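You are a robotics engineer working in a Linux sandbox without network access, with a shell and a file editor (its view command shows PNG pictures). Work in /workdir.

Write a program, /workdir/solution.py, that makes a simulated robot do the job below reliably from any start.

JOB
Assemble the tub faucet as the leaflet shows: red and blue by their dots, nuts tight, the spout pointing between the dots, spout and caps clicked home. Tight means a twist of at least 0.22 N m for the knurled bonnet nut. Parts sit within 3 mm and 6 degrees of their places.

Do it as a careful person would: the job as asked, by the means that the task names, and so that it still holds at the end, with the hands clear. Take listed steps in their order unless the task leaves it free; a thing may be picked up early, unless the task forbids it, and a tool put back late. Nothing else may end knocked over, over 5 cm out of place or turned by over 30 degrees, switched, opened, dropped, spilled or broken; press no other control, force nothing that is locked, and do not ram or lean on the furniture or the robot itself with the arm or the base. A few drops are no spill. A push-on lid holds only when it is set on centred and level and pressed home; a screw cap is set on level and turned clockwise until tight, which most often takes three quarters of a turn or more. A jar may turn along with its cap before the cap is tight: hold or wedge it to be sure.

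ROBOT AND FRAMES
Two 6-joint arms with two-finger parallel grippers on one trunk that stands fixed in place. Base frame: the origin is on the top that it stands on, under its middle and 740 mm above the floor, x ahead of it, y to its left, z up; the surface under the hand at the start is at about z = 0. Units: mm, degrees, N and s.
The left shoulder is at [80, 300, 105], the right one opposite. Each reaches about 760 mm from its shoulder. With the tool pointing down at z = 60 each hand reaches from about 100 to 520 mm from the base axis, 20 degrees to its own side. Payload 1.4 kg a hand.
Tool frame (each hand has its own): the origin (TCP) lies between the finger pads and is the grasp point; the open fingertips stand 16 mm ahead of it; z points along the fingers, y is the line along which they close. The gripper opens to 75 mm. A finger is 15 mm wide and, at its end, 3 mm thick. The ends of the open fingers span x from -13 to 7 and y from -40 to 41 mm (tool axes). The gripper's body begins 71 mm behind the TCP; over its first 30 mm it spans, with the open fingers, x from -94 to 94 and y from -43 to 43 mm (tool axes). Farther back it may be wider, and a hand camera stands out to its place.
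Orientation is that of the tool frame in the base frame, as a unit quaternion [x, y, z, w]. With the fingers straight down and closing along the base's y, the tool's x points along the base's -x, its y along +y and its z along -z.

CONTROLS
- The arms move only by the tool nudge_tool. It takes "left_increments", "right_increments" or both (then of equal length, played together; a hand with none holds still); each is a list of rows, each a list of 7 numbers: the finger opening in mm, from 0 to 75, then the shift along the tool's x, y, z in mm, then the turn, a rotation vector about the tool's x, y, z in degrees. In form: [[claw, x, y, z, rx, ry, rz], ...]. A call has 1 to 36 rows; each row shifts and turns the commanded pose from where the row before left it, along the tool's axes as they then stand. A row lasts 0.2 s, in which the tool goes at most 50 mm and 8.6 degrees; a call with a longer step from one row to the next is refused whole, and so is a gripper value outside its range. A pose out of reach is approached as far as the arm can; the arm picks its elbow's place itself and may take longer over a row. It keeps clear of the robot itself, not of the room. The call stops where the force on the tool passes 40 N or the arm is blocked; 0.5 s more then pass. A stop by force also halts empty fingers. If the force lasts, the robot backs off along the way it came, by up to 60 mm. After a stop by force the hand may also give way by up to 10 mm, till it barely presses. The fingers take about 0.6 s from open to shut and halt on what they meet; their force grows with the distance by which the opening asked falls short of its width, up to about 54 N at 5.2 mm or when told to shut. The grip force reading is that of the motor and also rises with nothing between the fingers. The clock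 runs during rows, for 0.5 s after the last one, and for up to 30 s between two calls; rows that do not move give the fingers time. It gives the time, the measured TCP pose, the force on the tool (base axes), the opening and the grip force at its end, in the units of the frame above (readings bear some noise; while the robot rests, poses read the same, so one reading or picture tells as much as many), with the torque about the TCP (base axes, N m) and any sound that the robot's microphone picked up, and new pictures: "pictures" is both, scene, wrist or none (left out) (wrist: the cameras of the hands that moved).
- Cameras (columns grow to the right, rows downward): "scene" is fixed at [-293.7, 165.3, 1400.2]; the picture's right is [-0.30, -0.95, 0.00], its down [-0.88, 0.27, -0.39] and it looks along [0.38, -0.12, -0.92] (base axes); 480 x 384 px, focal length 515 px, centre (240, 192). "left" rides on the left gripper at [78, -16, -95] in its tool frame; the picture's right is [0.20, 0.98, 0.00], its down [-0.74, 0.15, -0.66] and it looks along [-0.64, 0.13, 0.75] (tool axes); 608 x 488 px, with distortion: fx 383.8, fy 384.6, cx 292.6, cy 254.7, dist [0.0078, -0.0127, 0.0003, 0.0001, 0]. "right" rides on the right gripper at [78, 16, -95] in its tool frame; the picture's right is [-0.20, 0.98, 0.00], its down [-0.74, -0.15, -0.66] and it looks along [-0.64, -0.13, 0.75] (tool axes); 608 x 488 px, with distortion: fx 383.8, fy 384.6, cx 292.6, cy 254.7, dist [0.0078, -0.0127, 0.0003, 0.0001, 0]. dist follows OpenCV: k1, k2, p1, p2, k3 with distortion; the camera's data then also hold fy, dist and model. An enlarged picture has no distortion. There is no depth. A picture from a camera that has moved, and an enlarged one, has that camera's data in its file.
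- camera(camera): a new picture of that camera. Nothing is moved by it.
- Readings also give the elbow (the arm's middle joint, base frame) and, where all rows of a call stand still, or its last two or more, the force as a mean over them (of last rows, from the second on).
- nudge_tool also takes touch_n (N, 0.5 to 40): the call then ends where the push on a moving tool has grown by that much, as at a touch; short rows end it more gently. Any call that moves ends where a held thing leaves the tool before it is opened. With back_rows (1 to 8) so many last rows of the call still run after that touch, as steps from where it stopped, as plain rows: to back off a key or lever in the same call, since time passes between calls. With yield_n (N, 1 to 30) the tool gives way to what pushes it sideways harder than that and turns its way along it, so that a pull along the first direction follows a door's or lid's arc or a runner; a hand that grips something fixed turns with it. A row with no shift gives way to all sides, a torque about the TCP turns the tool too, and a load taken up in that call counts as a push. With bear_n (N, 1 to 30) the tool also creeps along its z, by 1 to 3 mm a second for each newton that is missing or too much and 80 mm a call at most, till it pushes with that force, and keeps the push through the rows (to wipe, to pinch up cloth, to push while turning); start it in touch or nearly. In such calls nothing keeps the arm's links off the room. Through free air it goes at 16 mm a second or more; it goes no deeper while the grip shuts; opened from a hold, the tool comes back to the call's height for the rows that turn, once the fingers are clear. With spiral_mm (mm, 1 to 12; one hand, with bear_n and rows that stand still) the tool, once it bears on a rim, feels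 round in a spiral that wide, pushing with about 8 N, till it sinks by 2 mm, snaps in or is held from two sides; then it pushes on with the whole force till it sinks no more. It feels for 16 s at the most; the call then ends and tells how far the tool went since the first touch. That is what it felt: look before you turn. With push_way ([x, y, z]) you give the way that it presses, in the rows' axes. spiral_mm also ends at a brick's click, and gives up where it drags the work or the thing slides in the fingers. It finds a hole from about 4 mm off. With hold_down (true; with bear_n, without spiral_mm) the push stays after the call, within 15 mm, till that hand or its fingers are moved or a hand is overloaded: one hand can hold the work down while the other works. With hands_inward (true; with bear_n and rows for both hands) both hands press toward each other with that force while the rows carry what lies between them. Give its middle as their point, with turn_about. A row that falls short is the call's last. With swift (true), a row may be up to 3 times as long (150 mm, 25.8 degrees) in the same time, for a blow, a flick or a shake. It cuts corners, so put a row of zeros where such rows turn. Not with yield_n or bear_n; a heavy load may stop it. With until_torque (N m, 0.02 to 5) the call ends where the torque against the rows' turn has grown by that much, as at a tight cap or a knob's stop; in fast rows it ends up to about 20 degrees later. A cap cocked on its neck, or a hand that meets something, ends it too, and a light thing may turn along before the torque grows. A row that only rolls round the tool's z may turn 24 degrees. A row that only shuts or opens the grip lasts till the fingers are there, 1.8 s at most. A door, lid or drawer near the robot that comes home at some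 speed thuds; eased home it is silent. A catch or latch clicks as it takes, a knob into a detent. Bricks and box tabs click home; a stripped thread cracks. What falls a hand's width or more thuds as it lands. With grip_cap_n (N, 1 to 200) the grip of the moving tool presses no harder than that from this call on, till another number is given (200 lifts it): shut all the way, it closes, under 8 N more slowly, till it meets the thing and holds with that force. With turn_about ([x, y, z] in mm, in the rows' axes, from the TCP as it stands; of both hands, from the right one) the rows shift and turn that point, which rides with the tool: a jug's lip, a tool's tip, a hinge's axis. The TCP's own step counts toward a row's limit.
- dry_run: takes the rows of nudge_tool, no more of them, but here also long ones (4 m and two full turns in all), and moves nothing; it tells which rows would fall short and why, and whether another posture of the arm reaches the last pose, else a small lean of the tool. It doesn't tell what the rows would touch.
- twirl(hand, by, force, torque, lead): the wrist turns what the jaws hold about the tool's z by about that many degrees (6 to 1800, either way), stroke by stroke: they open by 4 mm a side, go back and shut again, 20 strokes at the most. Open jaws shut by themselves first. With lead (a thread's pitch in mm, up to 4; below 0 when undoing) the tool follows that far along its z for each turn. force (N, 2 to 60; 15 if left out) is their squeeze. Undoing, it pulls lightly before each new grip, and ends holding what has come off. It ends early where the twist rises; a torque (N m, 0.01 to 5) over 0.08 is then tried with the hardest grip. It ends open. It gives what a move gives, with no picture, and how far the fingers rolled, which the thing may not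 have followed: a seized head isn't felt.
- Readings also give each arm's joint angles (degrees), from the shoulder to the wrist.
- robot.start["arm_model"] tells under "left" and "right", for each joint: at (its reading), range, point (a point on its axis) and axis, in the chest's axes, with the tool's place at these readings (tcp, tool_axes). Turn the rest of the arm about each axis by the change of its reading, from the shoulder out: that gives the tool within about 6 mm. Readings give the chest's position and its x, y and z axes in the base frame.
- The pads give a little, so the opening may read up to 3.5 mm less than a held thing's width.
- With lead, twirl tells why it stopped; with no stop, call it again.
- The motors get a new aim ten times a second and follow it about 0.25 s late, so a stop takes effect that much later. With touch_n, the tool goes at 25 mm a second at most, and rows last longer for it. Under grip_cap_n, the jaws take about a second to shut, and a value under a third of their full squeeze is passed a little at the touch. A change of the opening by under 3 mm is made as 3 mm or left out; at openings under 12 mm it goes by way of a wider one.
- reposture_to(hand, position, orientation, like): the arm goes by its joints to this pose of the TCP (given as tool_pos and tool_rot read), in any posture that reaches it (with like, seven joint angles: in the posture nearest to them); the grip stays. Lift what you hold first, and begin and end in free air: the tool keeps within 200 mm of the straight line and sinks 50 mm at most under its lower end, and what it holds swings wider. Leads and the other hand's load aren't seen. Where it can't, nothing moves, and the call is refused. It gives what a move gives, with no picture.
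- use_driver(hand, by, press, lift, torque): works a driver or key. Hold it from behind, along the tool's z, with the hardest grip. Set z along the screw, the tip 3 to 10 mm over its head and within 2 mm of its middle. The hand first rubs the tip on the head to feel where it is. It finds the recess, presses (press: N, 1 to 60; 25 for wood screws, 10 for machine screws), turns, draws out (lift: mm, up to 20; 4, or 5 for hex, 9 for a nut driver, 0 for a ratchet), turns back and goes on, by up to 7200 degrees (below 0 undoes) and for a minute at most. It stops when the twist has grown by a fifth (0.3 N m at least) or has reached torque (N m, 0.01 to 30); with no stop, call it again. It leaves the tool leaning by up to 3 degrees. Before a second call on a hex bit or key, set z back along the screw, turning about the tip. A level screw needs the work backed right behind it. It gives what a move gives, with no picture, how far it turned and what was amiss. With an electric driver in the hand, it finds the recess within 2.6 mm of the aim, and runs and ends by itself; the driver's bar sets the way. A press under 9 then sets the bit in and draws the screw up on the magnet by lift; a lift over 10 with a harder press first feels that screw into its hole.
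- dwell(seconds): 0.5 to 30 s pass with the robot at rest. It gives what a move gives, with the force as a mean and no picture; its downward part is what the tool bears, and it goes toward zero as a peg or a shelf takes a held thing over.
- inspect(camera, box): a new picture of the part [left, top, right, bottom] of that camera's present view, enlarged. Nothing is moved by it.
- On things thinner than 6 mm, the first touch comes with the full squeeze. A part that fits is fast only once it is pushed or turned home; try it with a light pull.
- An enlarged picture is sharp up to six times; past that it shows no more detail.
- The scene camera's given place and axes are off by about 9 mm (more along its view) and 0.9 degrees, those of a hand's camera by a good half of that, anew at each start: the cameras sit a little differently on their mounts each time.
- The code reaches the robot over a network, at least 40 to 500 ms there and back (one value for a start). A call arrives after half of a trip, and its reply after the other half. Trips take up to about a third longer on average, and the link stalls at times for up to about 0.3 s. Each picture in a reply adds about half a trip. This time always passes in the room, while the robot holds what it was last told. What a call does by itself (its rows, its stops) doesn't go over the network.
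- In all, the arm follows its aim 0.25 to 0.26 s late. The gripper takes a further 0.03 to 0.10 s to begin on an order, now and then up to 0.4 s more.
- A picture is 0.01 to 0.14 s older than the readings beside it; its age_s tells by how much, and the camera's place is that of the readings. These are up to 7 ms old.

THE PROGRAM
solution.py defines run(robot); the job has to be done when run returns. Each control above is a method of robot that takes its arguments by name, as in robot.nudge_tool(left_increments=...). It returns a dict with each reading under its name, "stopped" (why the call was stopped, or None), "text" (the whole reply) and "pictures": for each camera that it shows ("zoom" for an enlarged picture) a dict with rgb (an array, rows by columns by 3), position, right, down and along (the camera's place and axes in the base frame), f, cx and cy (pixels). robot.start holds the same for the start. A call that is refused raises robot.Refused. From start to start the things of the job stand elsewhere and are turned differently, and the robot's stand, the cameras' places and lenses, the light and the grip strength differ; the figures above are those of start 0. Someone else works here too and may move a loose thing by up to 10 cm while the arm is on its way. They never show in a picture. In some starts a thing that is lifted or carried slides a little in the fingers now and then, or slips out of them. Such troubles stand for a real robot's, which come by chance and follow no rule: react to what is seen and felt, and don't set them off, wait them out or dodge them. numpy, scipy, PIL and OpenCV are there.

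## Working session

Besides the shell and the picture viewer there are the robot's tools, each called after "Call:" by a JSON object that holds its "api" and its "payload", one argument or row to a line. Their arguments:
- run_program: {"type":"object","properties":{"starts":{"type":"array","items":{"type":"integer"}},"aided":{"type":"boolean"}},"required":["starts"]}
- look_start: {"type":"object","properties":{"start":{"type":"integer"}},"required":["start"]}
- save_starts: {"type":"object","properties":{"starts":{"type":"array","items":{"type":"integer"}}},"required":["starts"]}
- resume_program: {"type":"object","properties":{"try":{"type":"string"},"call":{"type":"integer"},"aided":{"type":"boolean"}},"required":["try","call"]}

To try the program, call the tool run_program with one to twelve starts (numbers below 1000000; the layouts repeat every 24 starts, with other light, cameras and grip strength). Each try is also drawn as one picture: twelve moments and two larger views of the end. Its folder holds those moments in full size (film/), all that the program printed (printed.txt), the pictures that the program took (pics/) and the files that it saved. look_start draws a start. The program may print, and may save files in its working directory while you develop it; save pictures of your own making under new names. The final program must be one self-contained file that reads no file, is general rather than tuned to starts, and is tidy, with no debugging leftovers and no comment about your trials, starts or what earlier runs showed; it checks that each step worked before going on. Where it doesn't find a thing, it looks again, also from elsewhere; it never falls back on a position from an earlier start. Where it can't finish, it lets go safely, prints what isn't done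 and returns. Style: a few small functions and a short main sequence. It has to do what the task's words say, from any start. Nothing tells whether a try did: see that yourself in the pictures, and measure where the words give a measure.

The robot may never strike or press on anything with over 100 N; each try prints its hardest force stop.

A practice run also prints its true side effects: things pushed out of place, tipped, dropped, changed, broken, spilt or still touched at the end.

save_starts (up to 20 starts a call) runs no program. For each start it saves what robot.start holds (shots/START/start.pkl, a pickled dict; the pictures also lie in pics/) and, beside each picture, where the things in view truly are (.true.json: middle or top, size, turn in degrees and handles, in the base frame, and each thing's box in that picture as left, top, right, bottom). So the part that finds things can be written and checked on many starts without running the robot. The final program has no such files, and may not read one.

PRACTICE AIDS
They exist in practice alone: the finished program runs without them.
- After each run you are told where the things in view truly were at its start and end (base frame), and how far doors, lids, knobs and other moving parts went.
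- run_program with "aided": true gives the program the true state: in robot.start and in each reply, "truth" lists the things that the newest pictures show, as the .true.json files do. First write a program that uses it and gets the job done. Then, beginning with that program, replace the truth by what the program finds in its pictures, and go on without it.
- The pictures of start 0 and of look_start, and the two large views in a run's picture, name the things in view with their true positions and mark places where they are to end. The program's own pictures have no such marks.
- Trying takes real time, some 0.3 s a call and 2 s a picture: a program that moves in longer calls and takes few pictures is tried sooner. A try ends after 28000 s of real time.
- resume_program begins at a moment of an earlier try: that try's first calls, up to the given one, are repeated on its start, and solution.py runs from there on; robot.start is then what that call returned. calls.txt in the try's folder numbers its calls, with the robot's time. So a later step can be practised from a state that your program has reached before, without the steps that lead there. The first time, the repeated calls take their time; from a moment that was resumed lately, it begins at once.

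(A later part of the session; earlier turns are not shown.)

```bash
cd /workdir && wc -l src/*.py && cat src/40_room.py && cat src/67_carry.py
```

```text
    14 src/00_head.py
   100 src/10_kin.py
   206 src/20_arm.py
   165 src/25_shapes.py
   105 src/30_survey.py
   258 src/35_find.py
   175 src/40_room.py
   178 src/45_plan.py
    97 src/50_moves.py
   112 src/60_hands.py
   219 src/65_search.py
   248 src/67_carry.py
   275 src/70_job.py
    58 src/80_main.py
  2210 total
# ---------------------------------------------------------------- the room that the arms move in


def block(pose, size, radius=0.0):
    """A box that stands on a pose, with its sides padded by a radius."""
    return inv(pose @ shift((0, 0, size[2] / 2))), np.array(size) / 2, radius


def drum(pose, radius, height):
    return block(pose, (0, 0, height), radius)


def on_arch(bend):
    return shift(ARCH_MIDDLE) @ spin(0, bend) @ shift((0, ARCH_RADIUS, 0))


def spout_solids(pose):
    pieces = [block(pose @ on_arch(bend) @ shift((0, 0, -16)), (*np.multiply(ribbon(np.radians(bend)), 2), 32))
              for bend in np.linspace(14, 142, 6)]
    return pieces + [drum(pose, 20, 37), drum(pose @ shift((*PIN, 105)), 3, 16)]


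def deck(pose):
    return block(pose @ shift(FEET * UP), BOARDS["plate"] - FEET * UP)


def solids(thing):
    pose = thing.pose
    if thing.kind == "plate":
        valves = [drum(pose @ shift((x, 0, FEET)), 15.6, RIM - FEET) for x in (-VALVE, VALVE)]
        feet = [block(pose @ shift((x, 0, 0)), (44, 110, FEET)) for x in (-158, 158)]
        return valves + feet + [deck(pose), drum(pose @ shift((*POST, FEET)), 10, POST_TOP - FEET)]
    if thing.kind == "holder":
        return [block(pose, BOARDS["holder"]), block(pose @ shift((0, -70, 0)), (56, 34, 87)), drum(pose @ shift(SEAT), 10, 28)]
    if thing.kind == "spout":
        return spout_solids(pose)
    if thing.kind == "cartridge":
        return [drum(pose, 11, 25), drum(pose, 4, 81)]
    return [drum(pose, thing.radius, thing.height)]


FOOTINGS = [drum(np.eye(4), 50, 60), drum(shift((15, 0, 0)) @ spin(1, -18), 25, 900)] + [
    part for base in BASE.values() for part in (drum(shift(base), 42, 140), block(shift(base), (74, 204, 10)))]
# Rods round the trunk and the arms' feet, each given by its two ends and its radius.
GUARDED = [(np.zeros(3), 22 * UP, 56), (np.array([49, 0, 0]), np.array([-133, 0, 400]), 17)] + [
    rod for base in BASE.values() for rod in ((base + (7, -81, 40), base + (7, 81, 40), 34), (base, base + 139 * UP, 44))]
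# Balls round the arm: the link that carries each, its place there and its radius.
LIMBS = ((2, (0, 0, -130), 42), (2, (0, 0, 0), 50), (3, (0, 0, -190), 45), (3, (0, 0, -125), 42), (3, (0, 0, -60), 42),
         (3, (0, 0, 0), 48), (4, (0, 0, 0), 40), (4, (-60, 0, 0), 47))
HOUSING = np.array([(-44, 0, -95, 32), (-44, 0, -130, 32), (0, 0, -120, 16), (40, -8, -120, 16), (82, -16, -105, 26)], float)


def hand_balls(hand, opening):
    """Points on the fingers and balls round the gripper and its camera, as rows of a place and a radius."""
    points = [(x, y, -64, 4) for x in np.linspace(-90, 3, 5) for y in np.linspace(-40, 40, 5)]
    for z, rear in ((16, -3), (8, -8), (-2, -14), (-14, -25), (-28, -40), (-40, -66), (-52, -94)):
        across = np.linspace(rear, 7, int((7 - rear) / 22) + 2)
        points += [(x, side * (opening / 2 + y), z, 0) for x in across for side in (-1, 1) for y in (0, 9.5 - 0.41 * z)]
    return np.vstack([points, HOUSING * [1, np.sign(BASE[hand][1]), 1, 1]])


def distance(solid, points):
    frame, half, radius = solid
    x, y, z = np.moveaxis(abs(apply(frame, points)) - half, -1, 0)
    flat = np.hypot(np.maximum(x, 0), np.maximum(y, 0)) + np.minimum(np.maximum(x, y), 0) - radius
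    return np.hypot(np.maximum(flat, 0), np.maximum(z, 0)) + np.minimum(np.maximum(flat, z), 0)


def arm_balls(arm, q, balls):
    """Where the balls of the hand, then those of the arm, are in these postures; their radii; the upper arm."""
    frames = [arm.footing @ frame for frame in chain(arm.hand, q + arm.offsets + FLEX * gravity_torque(arm.hand, q))]
    limbs = [apply(frames[link], [place]) for link, place, _ in LIMBS]
    radii = np.r_[balls[:, 3], [radius for _, _, radius in LIMBS]]
    return np.concatenate([apply(frames[6], balls[:, :3])] + limbs, -2), radii, drum(frames[2] @ shift((0, 0, -264)), 28, 264)


def clearance(arm, q, balls, blocks, most=30.0, floor=0.0):
    """How far the arm keeps off the table, the blocks and itself in each of these postures."""
    points, radii, upper_arm = arm_balls(arm, q, balls)
    gaps = np.minimum(points[..., 2] - floor, most + radii)
    gaps[:, :len(balls)] = np.minimum(gaps[:, :len(balls)], distance(upper_arm, points[:, :len(balls)]))
    low, high = points.min(0) - radii[:, None] - most, points.max(0) + radii[:, None] + most
    for solid in blocks:
        near = distance(solid, (low + high) / 2) < norm(high - low, axis=1) / 2
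        if near.any():
            gaps[:, near] = np.minimum(gaps[:, near], distance(solid, points[:, near]))
    return (gaps - radii).min(1)


def elbow_room(arm, q, opening):
    """How far the hand keeps off the places round the robot itself where it refuses to go."""
    frames, side = chain(arm.hand, q), np.sign(BASE[arm.hand][1])
    half = np.array([(-2, opening / 2 + 14, 5, 11), (-75, 45, -62, 25), (-12, 38, -57, 32)])
    balls = np.vstack([half, half * [1, -1, 1, 1], (84, -18 * side, -108, 21)])
    points, gaps = apply(frames[6], balls[:, :3]), []
    shoulder, elbow = frames[1][:, None, :3, 3], frames[2][:, None, :3, 3]
    for a, b, radius in GUARDED + [(shoulder, shoulder + UP, 48), (shoulder, elbow, 35)]:
        share = np.clip(((points - a) * (b - a)).sum(-1) / ((b - a) ** 2).sum(-1), 0, 1)
        gaps.append(norm(points - a - share[..., None] * (b - a), axis=-1) - radius - balls[:, 3])
    return np.min(gaps, (0, 2))


def arm_blocks(arm, q):
    """What an arm in this posture puts in the other one's way; one that holds the spout is given a wider berth."""
    points, radii, upper_arm = arm_balls(arm, q, np.array([(-35, 0, -30, 55), (-44, 0, -85, 70), (70, 0, -108, 45)], float))
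    load = spout_solids(arm.tcp() @ arm.held.hold) if arm.holds_spout() else []
    radii[-len(LIMBS):] += 30 * arm.holds_spout()
    return load + [(*upper_arm[:2], 45)] + [drum(shift(point - r * UP), r + 10, 2 * r) for point, r in zip(points, radii)]


def stopovers(arm, ends):
    """Postures that may serve on a way between two others: above and behind both ends, and at random between them."""
    poses = arm.pose_at(ends)
    nodes = [arm.joints_for(lifted) for rise in (30, 60, 100) for lifted in
             (shift(rise * UP) @ poses, poses @ shift(-rise * UP), shift(rise * UP) @ poses @ spin(1, -rise / 4))]
    nodes += [ends + np.array(way) * rise for rise in (8, 18, 32) for way in ((0, -1, 0, 0, 0, 0), (0, -1, 0.7, 0, 0, 0))]
    dice = np.random.default_rng(int(abs(ends).sum() * 1000))
    between = ends[0] + dice.uniform(-0.2, 1.2, (150, 1)) * (ends[1] - ends[0]) + [0, -16, -3, -4, 0, 0]
    nodes = np.vstack(nodes + [between + dice.normal(size=(150, 6)) * [14, 12, 14, 14, 10, 25]])
    return nodes[(slack(nodes) > 0) & (nodes[:, 2] < max(130, *ends[:, 2]))]


def escape(arm, q, balls, blocks):
    """Postures that lead in small steps from a cramped one up into free air."""
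    dice, nodes = np.random.default_rng(0), [q]
    for stride in np.linspace(1, 3, 12):
        tried = np.clip(nodes[-1] + dice.uniform(-stride, stride, (200, 6)) * [2, 2, 2, 3, 3, 5], LOWEST + 1, HIGHEST - 1)
        room = np.minimum(clearance(arm, tried, balls, blocks), elbow_room(arm, tried, arm.opening))
        nodes.append(tried[(room + 0.05 * forward(arm.hand, tried)[:, 2, 3]).argmax()])
    return nodes[1:]


def shortest(nodes, passable):
    """The shortest chain of passable legs from the first node to the second, or None."""
    lengths, checked = norm((nodes[:, None] - nodes) * [1, 1, 1, 0.5, 0.4, 0.2], axis=2) + 12, set()
    for _ in range(300):
        far, before = dijkstra(lengths, indices=0, return_predecessors=True)
        if np.isinf(far[1]):
            return None
        legs = [(before[1], 1)]
        while legs[0][0]:
            legs.insert(0, (before[legs[0][0]], legs[0][0]))
        for leg in legs:
            if leg not in checked and not passable(*nodes[list(leg)]):
                lengths[leg] = lengths[leg[::-1]] = 0
                break
            checked.add(leg)
        else:
            return [nodes[end] for _, end in legs]


def route(arm, goal, balls, blocks):
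    """Postures by way of which the arm gets to a goal; it keeps the further off things the further it is from both ends."""
    ends = np.array([arm.q, goal])
    room, places = clearance(arm, ends, balls, blocks) - 2.5, forward(arm.hand, ends)[:, :3, 3]
    own = min(elbow_room(arm, ends, arm.opening).min() - 3, 12)

    def free(q):
        away = norm(forward(arm.hand, q)[:, None, :3, 3] - places, axis=2)
        gaps = clearance(arm, q, balls, blocks, floor=np.clip(2 * growth * (away.min(1, keepdims=True) - 70), 0, 60))
        wanted = np.minimum((room + growth * np.maximum(away - grace, 0)).min(1), margin)
        return (gaps > wanted) & (elbow_room(arm, q, arm.opening) > own)

    def passable(start, end):
        return free(np.linspace(start, end, 3 * arm.count(start, end) + 4)).all()

    for margin, growth, grace in ((24, 0.25, 0), (20, 0.25, 55), (10, 0.1, 90), (3, 0.05, 120)):
        if passable(*ends):
            return [goal]
        nodes = np.vstack([escape(arm, end, balls, blocks) for end in ends if grace] + [stopovers(arm, ends)])
        way = shortest(np.vstack([ends, nodes[free(nodes)][:60 + grace // 3]]), passable)
        if way:
            return way
    arm.barred.append(goal)
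    raise Trouble(f"the {arm.hand} arm finds no free way")
# ---------------------------------------------------------------- taking and setting down


def see_round(arm):
    """Measures in the hand's own picture how a round part lies in the fingers."""
    thing, view, found = arm.held, look(arm), []
    pads = view.tcp @ shift((2, 0, 6))
    view.room = hand_mask(view, 3, loaded=False)
    for drop, tilt, aside in itertools.product((0, 5, 10, 15), (0, -10, 10), (0, -6, 6, -12, 12)):
        guess = shift(-drop * UP) @ pads @ shift((aside, 0, 0)) @ spin(1, tilt) @ inv(pads) @ view.tcp @ thing.hold
        pose, agreement = fit(thing.shape, guess, [view], (2.5, 1.5, 2.5, 1, 3, 1), (4, 2.5, 1.5, 1, 0.7), pads)
        found.append((rating(agreement) + 0.07 * (drop == tilt == aside == 0) - 0.03 * bool(aside), inv(view.tcp) @ pose))
    thing.rated, hold = best(found)
    thing.hold = hold if thing.rated > 0.2 else thing.hold
    view.load = apply(thing.hold, thing.shape[:, :3])
    view.room = hand_mask(view, 3)
    return [view]


def see_spout(bench, arm):
    """Measures how the spout lies in the fingers. It hides their own camera's view, so the other hand looks."""
    spout, pose, found = arm.held, arm.tcp() @ arm.held.hold, []
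    pads = arm.tcp() @ shift((2, 0, 6))
    del bench.eyes[1:]
    views = look_at(bench, apply(pose, (0, -30, 30)), 4, 260, 58) + look_at(bench, apply(pose, (0, -115, 85)), 3, 230)
    park(bench, arm.other)
    for drop, tilt in itertools.product((0, 8, 16), (0, -7, 7, -14, 14, -21, 21)):
        guess = shift(-drop * UP) @ pads @ spin(1, tilt) @ inv(pads) @ pose
        rated, seen = settle(spout, guess, views, (8, 5, 3, 2, 1.5, 1), [5] * 6 if spout.fallen else (4, 4, 4, 3, 2, 2))
        found.append((rated + 0.05 * (drop == tilt == 0), seen))
    rolled = pads @ spin(0, np.linspace(-5, 5, 5)) @ inv(pads) @ best(found)[1]
    spout.rated, seen = best([settle(spout, guess, views, (3, 2, 1.5, 1, 1), (4, 4, 4, 3, 3, 3)) for guess in rolled])
    spout.hold = inv(arm.tcp()) @ seen if spout.rated > 0.2 else spout.hold
    return views if spout.rated > 0.2 else []


def see_hold(bench, arm):
    """Measures how the held part lies in the fingers, where it may have slid or turned; returns the pictures."""
    check_hold(arm)
    return see_spout(bench, arm) if arm.holds_spout() else see_round(arm)


def check_hold(arm):
    thing = arm.held
    if not is_gripped(arm, thing):
        thing.lose(arm.tcp() @ thing.hold)
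        arm.held = None
        raise Trouble(f"the {thing.name} is not in the fingers")


def confirm(bench, thing, view):
    """Fits a part anew from close by; a loose one is lost if it is not seen there, or better seen beside."""
    if thing is bench.spout:
        asides, rivals, limits = 4 * HEADINGS[::6, :3, 0], [0.16], ((4, 2.5, 1.5, 1), (4, 4, 1.5, 0, 0, 0.7))
    else:
        asides, rivals, limits = 8 * HEADINGS[::5, :3, 0], [0.08], ()
    if thing.covered:
        leave_out([view], [deck(bench.plate.pose)])
    rated, pose = best([settle(thing, shift(aside) @ thing.pose, [view], *limits) for aside in (np.zeros(3), *asides)])
    if thing in bench.loose() and not is_tipped(pose):
        seen = sightings(thing, hue_shares([view], thing.level), [view], bench.bare(thing) & around(middle(pose), 45))
        rated, pose = best([(rated, pose)] + [other for other in seen if is_near(other[1], thing.pose, 12) and not is_tipped(other[1])])
        rivals += [other for other, place in seen if norm(middle(place) - middle(pose)) > 6]
    if rated >= max(rivals):
        thing.pose = pose
    elif not thing.mounted:
        thing.lose(thing.pose)
        raise Trouble(f"the {thing.name} is no longer where it was")


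def choose(bench, thing, goal):
    """The arm and the grip to take a part with, and where to set it down on its way to the goal, if at all."""
    thing.pose = shift(max(-1 - underside(thing, thing.pose), 0) * UP) @ thing.pose
    options = [] if is_tipped(thing.pose) and thing.kind in KINDS else choices(bench, thing, goal, rise_to(thing))
    if thing in bench.loose() and (not options or options[0][0] > 22):
        options += [option for arm in bench.arms for option in odd_choices(bench, arm, thing)]
        options.sort(key=lambda option: option[0])
    for margin, count in ((5, 40), (1, 200)):
        for _, arm, way, rest in options[:count]:
            park(bench, arm.other)
            pose = thing.pose @ way
            if arm.reaches(backed_off(pose, rise_over(thing), exit_for(thing, thing.pose)), pose, margin):
                return arm, way, rest
    if not thing.mounted:
        thing.lose(thing.pose)
    raise Trouble(f"no hand gets hold of the {thing.name}")


def squared(thing, hold):
    """The hold of a part once the fingers have turned it: a lying one parallel to themselves, the spout most of that way."""
    if thing.kind == "spout":
        return hold @ spin(2, 0.7 * ((np.degrees(np.arctan2(hold[1, 1], hold[1, 0])) + 45) % 90 - 45))
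    if not is_tipped(thing.pose):
        return hold
    turn = Rotation.align_vectors([hold[:3, 2] * [1, 0, 1]], [hold[:3, 2]])[0].as_rotvec(degrees=True)
    hold = shift((2, 0, 10)) @ twist(np.r_[0, 0, 0, turn]) @ shift((-2, 0, -10)) @ hold
    return shift((0, -hold[1, 3], 0)) @ hold


def get_round(arm, thing, way):
    """Creeps the last bit to a grip, and once more if the joints have jumped past it."""
    pads, weights = (2, 0, 10), (1, 1, 0.4 if thing.kind == "cartridge" else 1)
    for allowed in (3.5, 6):
        with contextlib.suppress(Short):
            trim(arm, thing.pose @ way, pads, 0.6)
        if norm((apply(inv(thing.pose) @ arm.tcp(), pads) - apply(way, pads)) * weights) < allowed:
            return
    raise Trouble(f"the fingers do not get round the {thing.name}")


def take(bench, arm, thing, way):
    """Shuts the fingers on a part with this grip."""
    way_out = exit_for(thing, thing.pose)
    arm.opening = gap_for(thing)
    go(bench, arm, backed_off(thing.pose @ way, rise_over(thing), way_out))
    confirm(bench, thing, look(arm))
    with contextlib.suppress(Short):
        glide(arm, backed_off(thing.pose @ way, 2, way_out))
    get_round(arm, thing, way)
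    with contextlib.suppress(Short):
        grip(arm, 0.0)
    thing.suspect = is_tipped(thing.pose) and thing.kind not in ("cartridge", "spout") or np.isinf(leverage(thing, way))
    thing.hold, thing.pose, arm.held = squared(thing, inv(arm.tcp()) @ thing.pose), None, thing
    check_hold(arm)


def pull_off(arm):
    """Pulls ever harder at a part that has clicked home the wrong way, unless the plate comes along."""
    thing, pose = arm.held, arm.tcp()
    for force in range(8, 40, 3):
        if thing.clicked and arm.tcp()[2, 3] < pose[2, 3] + 12:
            bear(arm, shift(2 * UP) @ pose, thing.hold[:3, 3], force * UP)
    if thing.clicked:
        glide(arm, pose)
        raise Trouble(f"the {thing.name} does not come off")


def lift(arm):
    """Lifts a part that has just been taken; the spout is first set upright, or it would jam on its peg."""
    thing, pose = arm.held, arm.tcp() @ arm.held.hold
    if arm.holds_spout() and not thing.fallen:
        pose = upright(pose)
        glide(arm, shift(3 * UP) @ pose @ inv(thing.hold))
        pull_off(arm)
    glide(arm, backed_off(pose @ inv(thing.hold), rise_over(thing), exit_for(thing, pose)), 8)
    thing.covered = False
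    check_hold(arm)


def turned(thing, poses):
    """These poses of a part, and all that are as good."""
    return (np.reshape(poses, (-1, 1, 4, 4)) @ (HEADINGS[:1] if thing.kind == "spout" else HEADINGS)).reshape(-1, 4, 4)


def best_seat(bench, arm, rise, seats, costs=0.0):
    """Of these poses of the held part, the one that suits the arm best; None if it gets to none."""
    thing = arm.held
    if len(seats):
        costs = costs + effort(arm, seats @ inv(thing.hold), rise, gap_for(thing), bench.blocks(), exit_for(thing, seats[0]), 4.0)
    return seats[costs.argmin()] if len(seats) and np.isfinite(costs).any() else None


def rest_for(bench, arm, rest):
    """The held part's pose on this rest if the arm gets there, else on another one."""
    thing, rise = arm.held, rise_over(arm.held)
    others = rests(bench, thing, goal_of(bench, thing))
    for poses in (others,) if rest is None else (rest, others):
        seat = best_seat(bench, arm, rise, turned(thing, poses))
        if seat is not None:
            return seat
    seat = None if thing is bench.spout else best_seat(bench, arm, rise, *tilted_rests(bench, thing, others[:, :3, 3]))
    if seat is None:
        raise Trouble(f"there is no place to set the {thing.name} down")
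    return seat


def let_go(arm, pose):
    thing = arm.held
    relax(arm)
    grip(arm, gap_for(thing))
    thing.pose, arm.held = pose, None
    hooked = thing.kind == "spout" and abs(thing.hold[1, 0]) < 0.7
    glide(arm, backed_off(arm.tcp(), 38 if thing.kind == "spout" else 25, sideways if hooked else exit_for(thing, pose)))


def set_down(bench, arm, rest):
    """Sets the held part down; unless it is sure to stay as it is put, it has to be looked for again."""
    thing, seat = arm.held, rest_for(bench, arm, rest)
    if thing is bench.spout:
        seat = thread(bench, arm, seat)
        glide(arm, shift(4.5 * UP) @ seat @ inv(thing.hold), 4)
    else:
        go(bench, arm, backed_off(seat @ inv(thing.hold), rise_over(thing), slanting))
        see_hold(bench, arm)
        glide(arm, backed_off(seat @ inv(thing.hold), 12))
        glide(arm, backed_off(seat @ inv(thing.hold), -1))
        seat = shift((middle(arm.tcp() @ thing.hold) - middle(seat)) * [1, 1, 0]) @ seat
    let_go(arm, seat)
    if thing is bench.spout or thing.suspect or seat[2, 2] < 0.995:
        thing.lose(seat)


def swing(bench, spout):
    """Swings the spout round on its holder's peg, as far toward an arm as that arm can take it."""
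    ways, found = grips(spout)[0][:, 0], []
    for arm in bench.arms:
        x, y, _ = apply(inv(spout.pose), BASE[arm.hand])
        turns = spin(2, np.linspace(0, np.clip(np.degrees(np.arctan2(x, -y)), -40, 40), 16))
        costs = effort(arm, spout.pose @ turns[:, None] @ ways, rise_over(spout), gap_for(spout), bench.blocks(spout))
        gains = np.arange(len(turns))[:, None] - np.maximum.accumulate(costs)
        last, way = np.unravel_index(gains.argmax(), gains.shape)
        found.append((gains.max(), arm, ways[way], turns[:last + 1]))
    gain, arm, way, turns = best(found)
    if gain > 0:
        take(bench, arm, spout, way)
        arc = arm.tcp() @ spout.hold @ turns
        follow(arm, arm.joints_for(shift(UP) @ arc @ inv(spout.hold)))
        let_go(arm, arc[-1])
        spout.lose(arc[-1])
        search(bench, spout)


def is_far_out(bench, thing, goal):
    """True for a spout on its holder that no hand gets a good hold of."""
    if thing is not bench.spout or thing.fallen or is_near(thing.pose, goal):
        return False
    return min([np.inf] + [option[0] for option in choices(bench, thing, goal, rise_to(thing))]) > 35


def fetch(bench, thing, goal):
    """Gets a part into a hand that can bring it to its goal; returns that arm and the part's pose there."""
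    for _ in range(5):
        arm, rest = next((arm for arm in bench.arms if arm.held), None), None
        if arm is None:
            if thing.pose is None:
                search(bench, thing)
            if is_far_out(bench, thing, goal):
                swing(bench, thing)
            arm, way, rest = choose(bench, thing, goal)
            take(bench, arm, thing, way)
            lift(arm)
        if thing is not bench.spout:
            see_hold(bench, arm)
        seat = best_seat(bench, arm, rise_to(thing), turned(thing, goal))
        if rest is None and seat is not None and not thing.suspect:
            return arm, seat
        set_down(bench, arm, rest)
    raise Trouble(f"no hand can bring the {thing.name} to its place")
```

```bash
cd /workdir && cat src/70_job.py src/80_main.py
```

```text
# ---------------------------------------------------------------- putting the parts on

# For each part: the height of its seat and of its peg's top, and how deep in the part the peg meets its hole.
FITS = {"cartridge": (50, RIM, 0), "nut": (62, 131, 17), "cover": (DECK, 131, 38), "knob": (87, 131, 0), "cap": (123, 131, 0),
        "flange": (DECK, POST_TOP, 0), "spout": (57, POST_TOP, 0), "button": (169, 177.5, 0)}
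TIGHT, SLIDING, CLICKING = ("cartridge", "knob"), ("nut", "cover", "flange"), ("cap", "spout", "button")
TRIES = ((0, 0), (2.5, 0), (-2.5, 0), (0, 2.5), (0, -2.5), (5, 0), (-5, 0), (3, 3), (-3, -3), (3, -3), (-3, 3))
ASIDE = np.vstack([np.zeros(3)] + [far * HEADINGS[::2, :3, 0] for far in (10, 20, 32, 45)])


def rise_to(thing):
    """How far above its seat a part is brought."""
    low, top, _ = FITS[thing.kind]
    return top - low + 16.0


def goal_of(bench, thing):
    low = FITS[thing.kind][0]
    if thing.kind == "button":
        return bench.spout.pose @ shift((*PIN, low - FITS["spout"][0]))
    return bench.plate.pose @ shift((bench.valves[thing.colour], 0, low) if thing.colour else (*POST, low))


def peg_of(thing):
    """The edges of what a part goes on, in the frame of the part's goal."""
    def above(kind, lowest):
        shape = SHAPES[kind] + np.r_[0, 0, FITS[kind][0], np.zeros(11)]
        return shape[shape[:, 2] > lowest]

    if thing.kind == "button":
        shape = above("spout", 163) - np.r_[PIN, np.zeros(12)]
        shape = shape[norm(shape[:, :2], axis=1) < 8]
    elif thing.kind in ("flange", "spout"):
        shape = post((0, 0))
    elif thing.kind == "cartridge":
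        shape = valve((0, 0))
    else:
        shape = above("cartridge", {"nut": RIM, "cover": 80, "knob": 87, "cap": 123}[thing.kind])
    return shape - np.r_[0, 0, FITS[thing.kind][0], np.zeros(11)]


def lookout(bench, arm, seat, peg):
    """The tool pose over a seat from which the camera sees the top of the peg past the held part."""
    (view,), thing = see_round(arm), arm.held
    poses = shift(ASIDE + rise_to(thing) * UP) @ seat @ inv(thing.hold)
    top = apply(seat, peg[peg[:, 2] > peg[:, 2].max() - 12, :3][::5])
    hidden = 1 - view.shows(view.project(apply(view.tcp @ inv(poses), np.vstack([top + 5 * UP, top])))).mean(1)
    costs = effort(arm, shift(-8 * UP) @ poses, 8, gap_for(thing), bench.blocks()) / 4 + norm(ASIDE, axis=1) / 10 + 25 * hidden
    return poses[costs.argmin()]


def hover(bench, arm, seat, peg):
    """Holds the part over its peg; returns pictures that show both."""
    thing = arm.held
    for _ in range(3):
        before = thing.hold
        go(bench, arm, shift(rise_to(thing) * UP) @ seat @ inv(before) if arm.holds_spout() else lookout(bench, arm, seat, peg))
        views = see_hold(bench, arm)
        if norm(step_between(before, thing.hold)[3:]) < 5:
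            break
    return views


def sight(bench, arm, seat):
    """Returns the held part's seat as pictures of its peg show it; from one picture, the peg's height is taken as known."""
    thing, peg, found = arm.held, peg_of(arm.held), []
    views, wobble = hover(bench, arm, seat, peg), 2.5 * (thing.kind == "nut")
    for x, y in ((0, 0), (4, 0), (-4, 0), (0, 4), (0, -4)):
        freedom = (2, 2, 2 if len(views) > 1 else 0.7, wobble, wobble, 0)
        pose, agreement = fit(peg, shift((x, y, 0)) @ seat, views, freedom, (4, 2.5, 1.5, 1, 0.7))
        found.append((rating(agreement) + 0.07 * (x == y == 0), pose))
    rated, seen = best(found)
    if rated < 0.2 and in_sight(peg, seat, views) > 15 and not thing.doubted:
        thing.doubted = bench.doubt = True
        raise Trouble(f"the peg for the {thing.name} is not seen")
    top = (0, 0, FITS[thing.kind][1] - FITS[thing.kind][0])
    return shift((apply(seen, top) - apply(seat, top)) * [1, 1, len(views) > 1] * (rated > 0.25)) @ seat


def height_over(arm, seat):
    return (arm.tcp() @ arm.held.hold)[2, 3] - seat[2, 3]


def depth_in(arm, seat):
    """How far the held part is on its peg; what the hand gives under its push is left out."""
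    low, top, hollow = FITS[arm.held.kind]
    return top - low - hollow - height_over(arm, seat) - 0.12 * arm.force


def is_beside(arm, seat):
    """True if the held part's mouth is too far off the peg's axis to be on it."""
    return not is_near(arm.tcp() @ arm.held.hold @ shift(FITS[arm.held.kind][2] * UP), seat, 7)


def enter(bench, arm, seat):
    """Tries to bring the held part onto its peg; True if it is well on it."""
    thing, (low, top, hollow) = arm.held, FITS[arm.held.kind]
    mouth, entry = apply(thing.hold, (0, 0, hollow)), top - low - hollow
    forces = (7, 12, 17, 22, 27) if thing.kind in TIGHT else (7,) if np.isfinite(leverage(thing, inv(thing.hold))) else ()

    def at(height):
        return shift(height * UP) @ seat @ inv(thing.hold)

    if height_over(arm, seat) > entry + 7:
        glide(arm, at(height_over(arm, seat)))
    glide(arm, at(entry + 5))
    trim(arm, at(entry + 3.5), mouth, 1.5)
    for depth in (1, 6) if forces else (1, 6, 8, 10):
        creep(arm, at(entry - depth), mouth)
    for force in forces:
        if depth_in(arm, seat) > 3.5 or thing.clicked or (force > 7 and depth_in(arm, seat) < 1):
            break
        bear(arm, at(height_over(arm, seat) - 1.5), mouth, -force * UP)
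    if arm.force > 14 and not thing.clicked:
        bear(arm, at(height_over(arm, seat)), mouth, -6 * UP)
    if arm.holds_spout() and depth_in(arm, seat) > 3.5 and not thing.clicked:
        see_hold(bench, arm)
    return thing.clicked or depth_in(arm, seat) > 3.5 and not is_beside(arm, seat)


def thread(bench, arm, seat):
    """Brings the held part onto its peg, feeling round for it if need be; returns the seat that it has found."""
    thing, seat = arm.held, sight(bench, arm, seat)
    ahead = unit((arm.tcp() @ arm.mount - seat)[:3, 3] * [1, 1, 0])
    for forth, aside in TRIES:
        tried = shift(forth * ahead + aside * np.cross(UP, ahead)) @ seat
        if enter(bench, arm, tried):
            return tried
        glide(arm, shift((depth_in(arm, tried) + 9) * UP) @ arm.tcp())
        see_hold(bench, arm)
    bench.doubt, thing.suspect = True, thing is not bench.spout
    raise Trouble(f"the {thing.name} does not go onto its peg")


def slide_down(arm, seat):
    """Lowers a loosely fitting part to its seat; one that cocks and sticks on the way is lifted off again."""
    thing, pose = arm.held, seat @ inv(arm.held.hold)
    glide(arm, pose, 4)
    if height_over(arm, seat) > 12:
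        glide(arm, shift(rise_to(thing) * UP) @ pose)
        thing.suspect = True
        raise Trouble(f"the {thing.name} sticks on its peg")


def push_home(arm, seat):
    """Pushes the held part down its peg, ever harder where it sticks, till it clicks or stands firm on its seat."""
    thing, force, firm = arm.held, 6.0, 0
    mouth, pose = apply(thing.hold, (0, 0, FITS[thing.kind][2])), seat @ inv(thing.hold)
    way = unit(seat[:3, 3] - apply(pose, (2, 0, 6))) if thing.kind == "spout" else -UP
    if thing.kind in SLIDING:
        slide_down(arm, seat)
    if thing.kind == "spout":
        glide(arm, shift(min(5, height_over(arm, seat)) * UP) @ pose, 4)
        trim(arm, shift(height_over(arm, seat) * UP) @ pose, mouth)
    for count in range(40):
        before, wiggle = height_over(arm, seat), 4.0 * (force > 30) * spin(2, 135 * count)[:3, 0]
        bear(arm, shift((before - 1.5) * UP) @ pose, mouth, force * way + wiggle)
        height = height_over(arm, seat)
        firm += height < 2.5 and thing.kind not in CLICKING
        if thing.clicked or firm and (thing.kind in SLIDING or firm > 2 or height < -3):
            return
        stuck = firm or before - height < 1.0
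        hardest = stuck and (arm.force > 34 or force > 50)
        if hardest and abs(height) < 5 and thing.kind not in CLICKING:
            return
        if hardest or is_beside(arm, seat) or height < -5 - 0.3 * arm.force:
            break
        force += 4.5 * bool(stuck)
    thing.suspect = True
    raise Trouble(f"the {thing.name} does not go home")


def on_peg(thing, goal, views):
    """How well the views show a part on its peg, and how far above its seat."""
    found = []
    for height in (0, 4, 8, 13, 20, 28, 36):
        pose, agreement = fit(thing.shape, shift(height * UP) @ goal, views, (2, 2, 1.5, 0, 0, 0), (3, 2, 1.5, 1))
        rated = rating(agreement) * min(hue_match(thing, pose, views) / 0.3, 1)
        found.append((rated + 0.06 * (height == 0), pose[2, 3] - goal[2, 3]))
    return best(found)


def find_on_peg(bench, thing, goal):
    """Looks from the side whether a part has stayed on its peg."""
    thing.pose = thing.last if thing.pose is None else thing.pose
    rated, height = on_peg(thing, goal, look_at(bench, apply(goal, (0, 0, thing.height / 2)), 3, 230, 50))
    thing.pose, thing.mounted = shift(height * UP) @ goal, True
    if rated < 0.2:
        thing.lose(goal)


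def put_on(bench, thing):
    """Puts a part on its peg and pushes it home; one that is on but not home is gripped anew."""
    goal, held = goal_of(bench, thing), any(arm.held for arm in bench.arms)
    if thing.clicked and thing.mounted:
        return
    if thing.mounted or thing.kind in KINDS and thing.pose is None and not held and thing.last is not None and is_near(thing.last, goal):
        find_on_peg(bench, thing, goal)
    again, seat = thing.mounted, goal
    if again and thing.kind not in CLICKING and thing.pose[2, 3] < goal[2, 3] + 2.2:
        return
    if again:
        arm, way, _ = choose(bench, thing, goal)
        take(bench, arm, thing, way)
    else:
        arm, seat = fetch(bench, thing, goal)
        seat = thread(bench, arm, seat)
    if not thing.clicked:
        push_home(arm, seat)
    if not thing.clicked:
        check_hold(arm)
    thing.mounted = True
    let_go(arm, goal)
    if not thing.clicked and not again:
        rated, height = on_peg(thing, goal, [look(arm)])
        if rated < 0.2 or height > 3.5:
            raise Trouble(f"the {thing.name} is not seen on its seat")


def put_spout_on(bench, spout):
    """Puts the spout on, and looks from above which way it points; if that is wrong, it has to come off again."""
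    put_on(bench, spout)
    goal = goal_of(bench, spout)
    views = look_at(bench, apply(goal, (*PIN, 100)), 3, 260)
    guesses = goal @ spin(2, np.arange(0, 360, 3.0))
    rated, pose = best([settle(spout, guess, views, (3, 2, 1.5, 1), (1.5, 1.5, 1, 0, 0, 2)) for guess in guesses])
    turn = step_between(goal, pose)[5] * (rated > 0.22)
    spout.pose, spout.mounted = goal @ spin(2, turn), abs(turn) < 5
    if not spout.mounted:
        raise Trouble("the spout does not point between the dots")


def stroke_for(bench, nut):
    """The arm and the tool poses, in clockwise order and 5 degrees apart, of the longest turn that the nut can be given."""
    (poses, costs), found = grips(nut), []
    for arm in bench.arms:
        free = effort(arm, nut.pose @ poses, 12, gap_for(nut), bench.blocks()) < 11
        for row, first in zip(*np.nonzero(free & ~np.roll(free, -1, 1))):
            count = min(15, free[row, (first - np.arange(len(HEADINGS))) % len(HEADINGS)].argmin())
            found.append((count - 3 * costs[row], arm, nut.pose @ spin(2, -np.arange(0, 12 * count - 11, 5.0)) @ poses[row, first]))
    if not found:
        raise Trouble(f"no hand can turn the {nut.name}")
    return best(found)[1:]


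def screw(arm, nut, poses):
    """Grips the nut and turns it through these poses; returns how far it went if it came to a stop, else None."""
    trim(arm, poses[0], apply(inv(poses[0]) @ nut.pose, (0, 0, HOLDS["nut"][1])), 1.0, 2)
    grip(arm, 0.0)
    if not is_gripped(arm, nut):
        raise Trouble(f"the fingers have missed the {nut.name}")
    for first in range(1, len(poses), 3):
        follow(arm, arm.joints_for(poses[first:first + 3]))
        nut.turned += 5 * len(poses[first:first + 3])
        if abs(arm.torque) > 0.32:
            return 5 * first


def tighten(bench, nut):
    """Turns a nut stroke by stroke, till it also stands against a fresh grip."""
    (arm, stroke), stopped = stroke_for(bench, nut), False
    arm.opening = gap_for(nut)
    go(bench, arm, shift(12 * UP) @ stroke[0])
    glide(arm, stroke[0])
    while nut.turned < 2500:
        poses = shift(-min(nut.turned / 270, 4) * UP) @ stroke
        stop = screw(arm, nut, poses)
        relax(arm)
        grip(arm, gap_for(nut))
        if stopped and stop is not None and stop < 30:
            return glide(arm, shift(15 * UP) @ arm.tcp())
        stopped = stop is not None
        reached = norm(step_between(poses, arm.tcp())[:, 3:], axis=1).argmin()
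        follow(arm, arm.joints_for(poses[reached::-1]))
    raise Trouble(f"the {nut.name} does not get tight")
# ---------------------------------------------------------------- the job


def back_off(bench, arm):
    """After a trouble: leaves a part that is on its peg there, and lifts the hand and what else it holds clear."""
    arm.resync()
    thing = arm.held
    rise = 30.0 * (clearance(arm, arm.q[None], hand_balls(arm.hand, arm.width), bench.blocks(), 40.0)[0] < 35)
    if thing and not thing.clicked and not is_gripped(arm, thing):
        thing.lose(arm.tcp() @ thing.hold)
        arm.held = None
    if arm.held:
        goal, pose = goal_of(bench, thing), arm.tcp() @ thing.hold
        thing.mounted = thing.clicked or thing.kind not in CLICKING and is_near(pose, goal, 10) and depth_in(arm, goal) > 3.5
        if thing.mounted:
            return let_go(arm, shift(max(height_over(arm, goal), 0) * (not thing.clicked) * UP) @ goal)
        rise = rise_to(thing) - height_over(arm, goal) if is_near(pose, goal, 25) else max(rise, 60 - underside(thing, pose))
    elif arm.opening == 0:
        grip(arm, float(np.clip(arm.width + 20, 40, 75)))
    if rise > 0:
        glide(arm, shift(rise * UP) @ arm.tcp())


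def attempt(bench, step, *things):
    """Tries a step till it has worked; False if it won't."""
    for count in range(7):
        try:
            if bench.doubt or count == 3 and step is not find_things:
                find_plate_again(bench)
            step(bench, *things)
            return True
        except (Trouble, bench.robot.Refused) as trouble:
            print("trouble:", trouble)
        for arm in bench.arms:
            with contextlib.suppress(Trouble, bench.robot.Refused):
                back_off(bench, arm)
    return False


def retire(bench):
    """Sets down what a hand still holds, and takes both hands clear."""
    for arm in bench.arms:
        if arm.held:
            set_down(bench, arm, None)
    for arm in sorted(bench.arms, key=lambda arm: arm.tcp()[2, 3]):
        park(bench, arm)


def run(robot):
    bench = Bench(robot)
    steps = [("find the parts", find_things)]
    for thing in bench.parts:
        steps.append((f"put the {thing.name} on", put_spout_on if thing is bench.spout else put_on, thing))
        steps += [(f"tighten the {thing.name}", tighten, thing)] * (thing.kind == "nut")
    while steps and attempt(bench, *steps[0][1:]):
        steps.pop(0)
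    attempt(bench, retire)
    print("Not done: " + ", ".join(step[0] for step in steps) if steps else "The faucet is assembled.")
```

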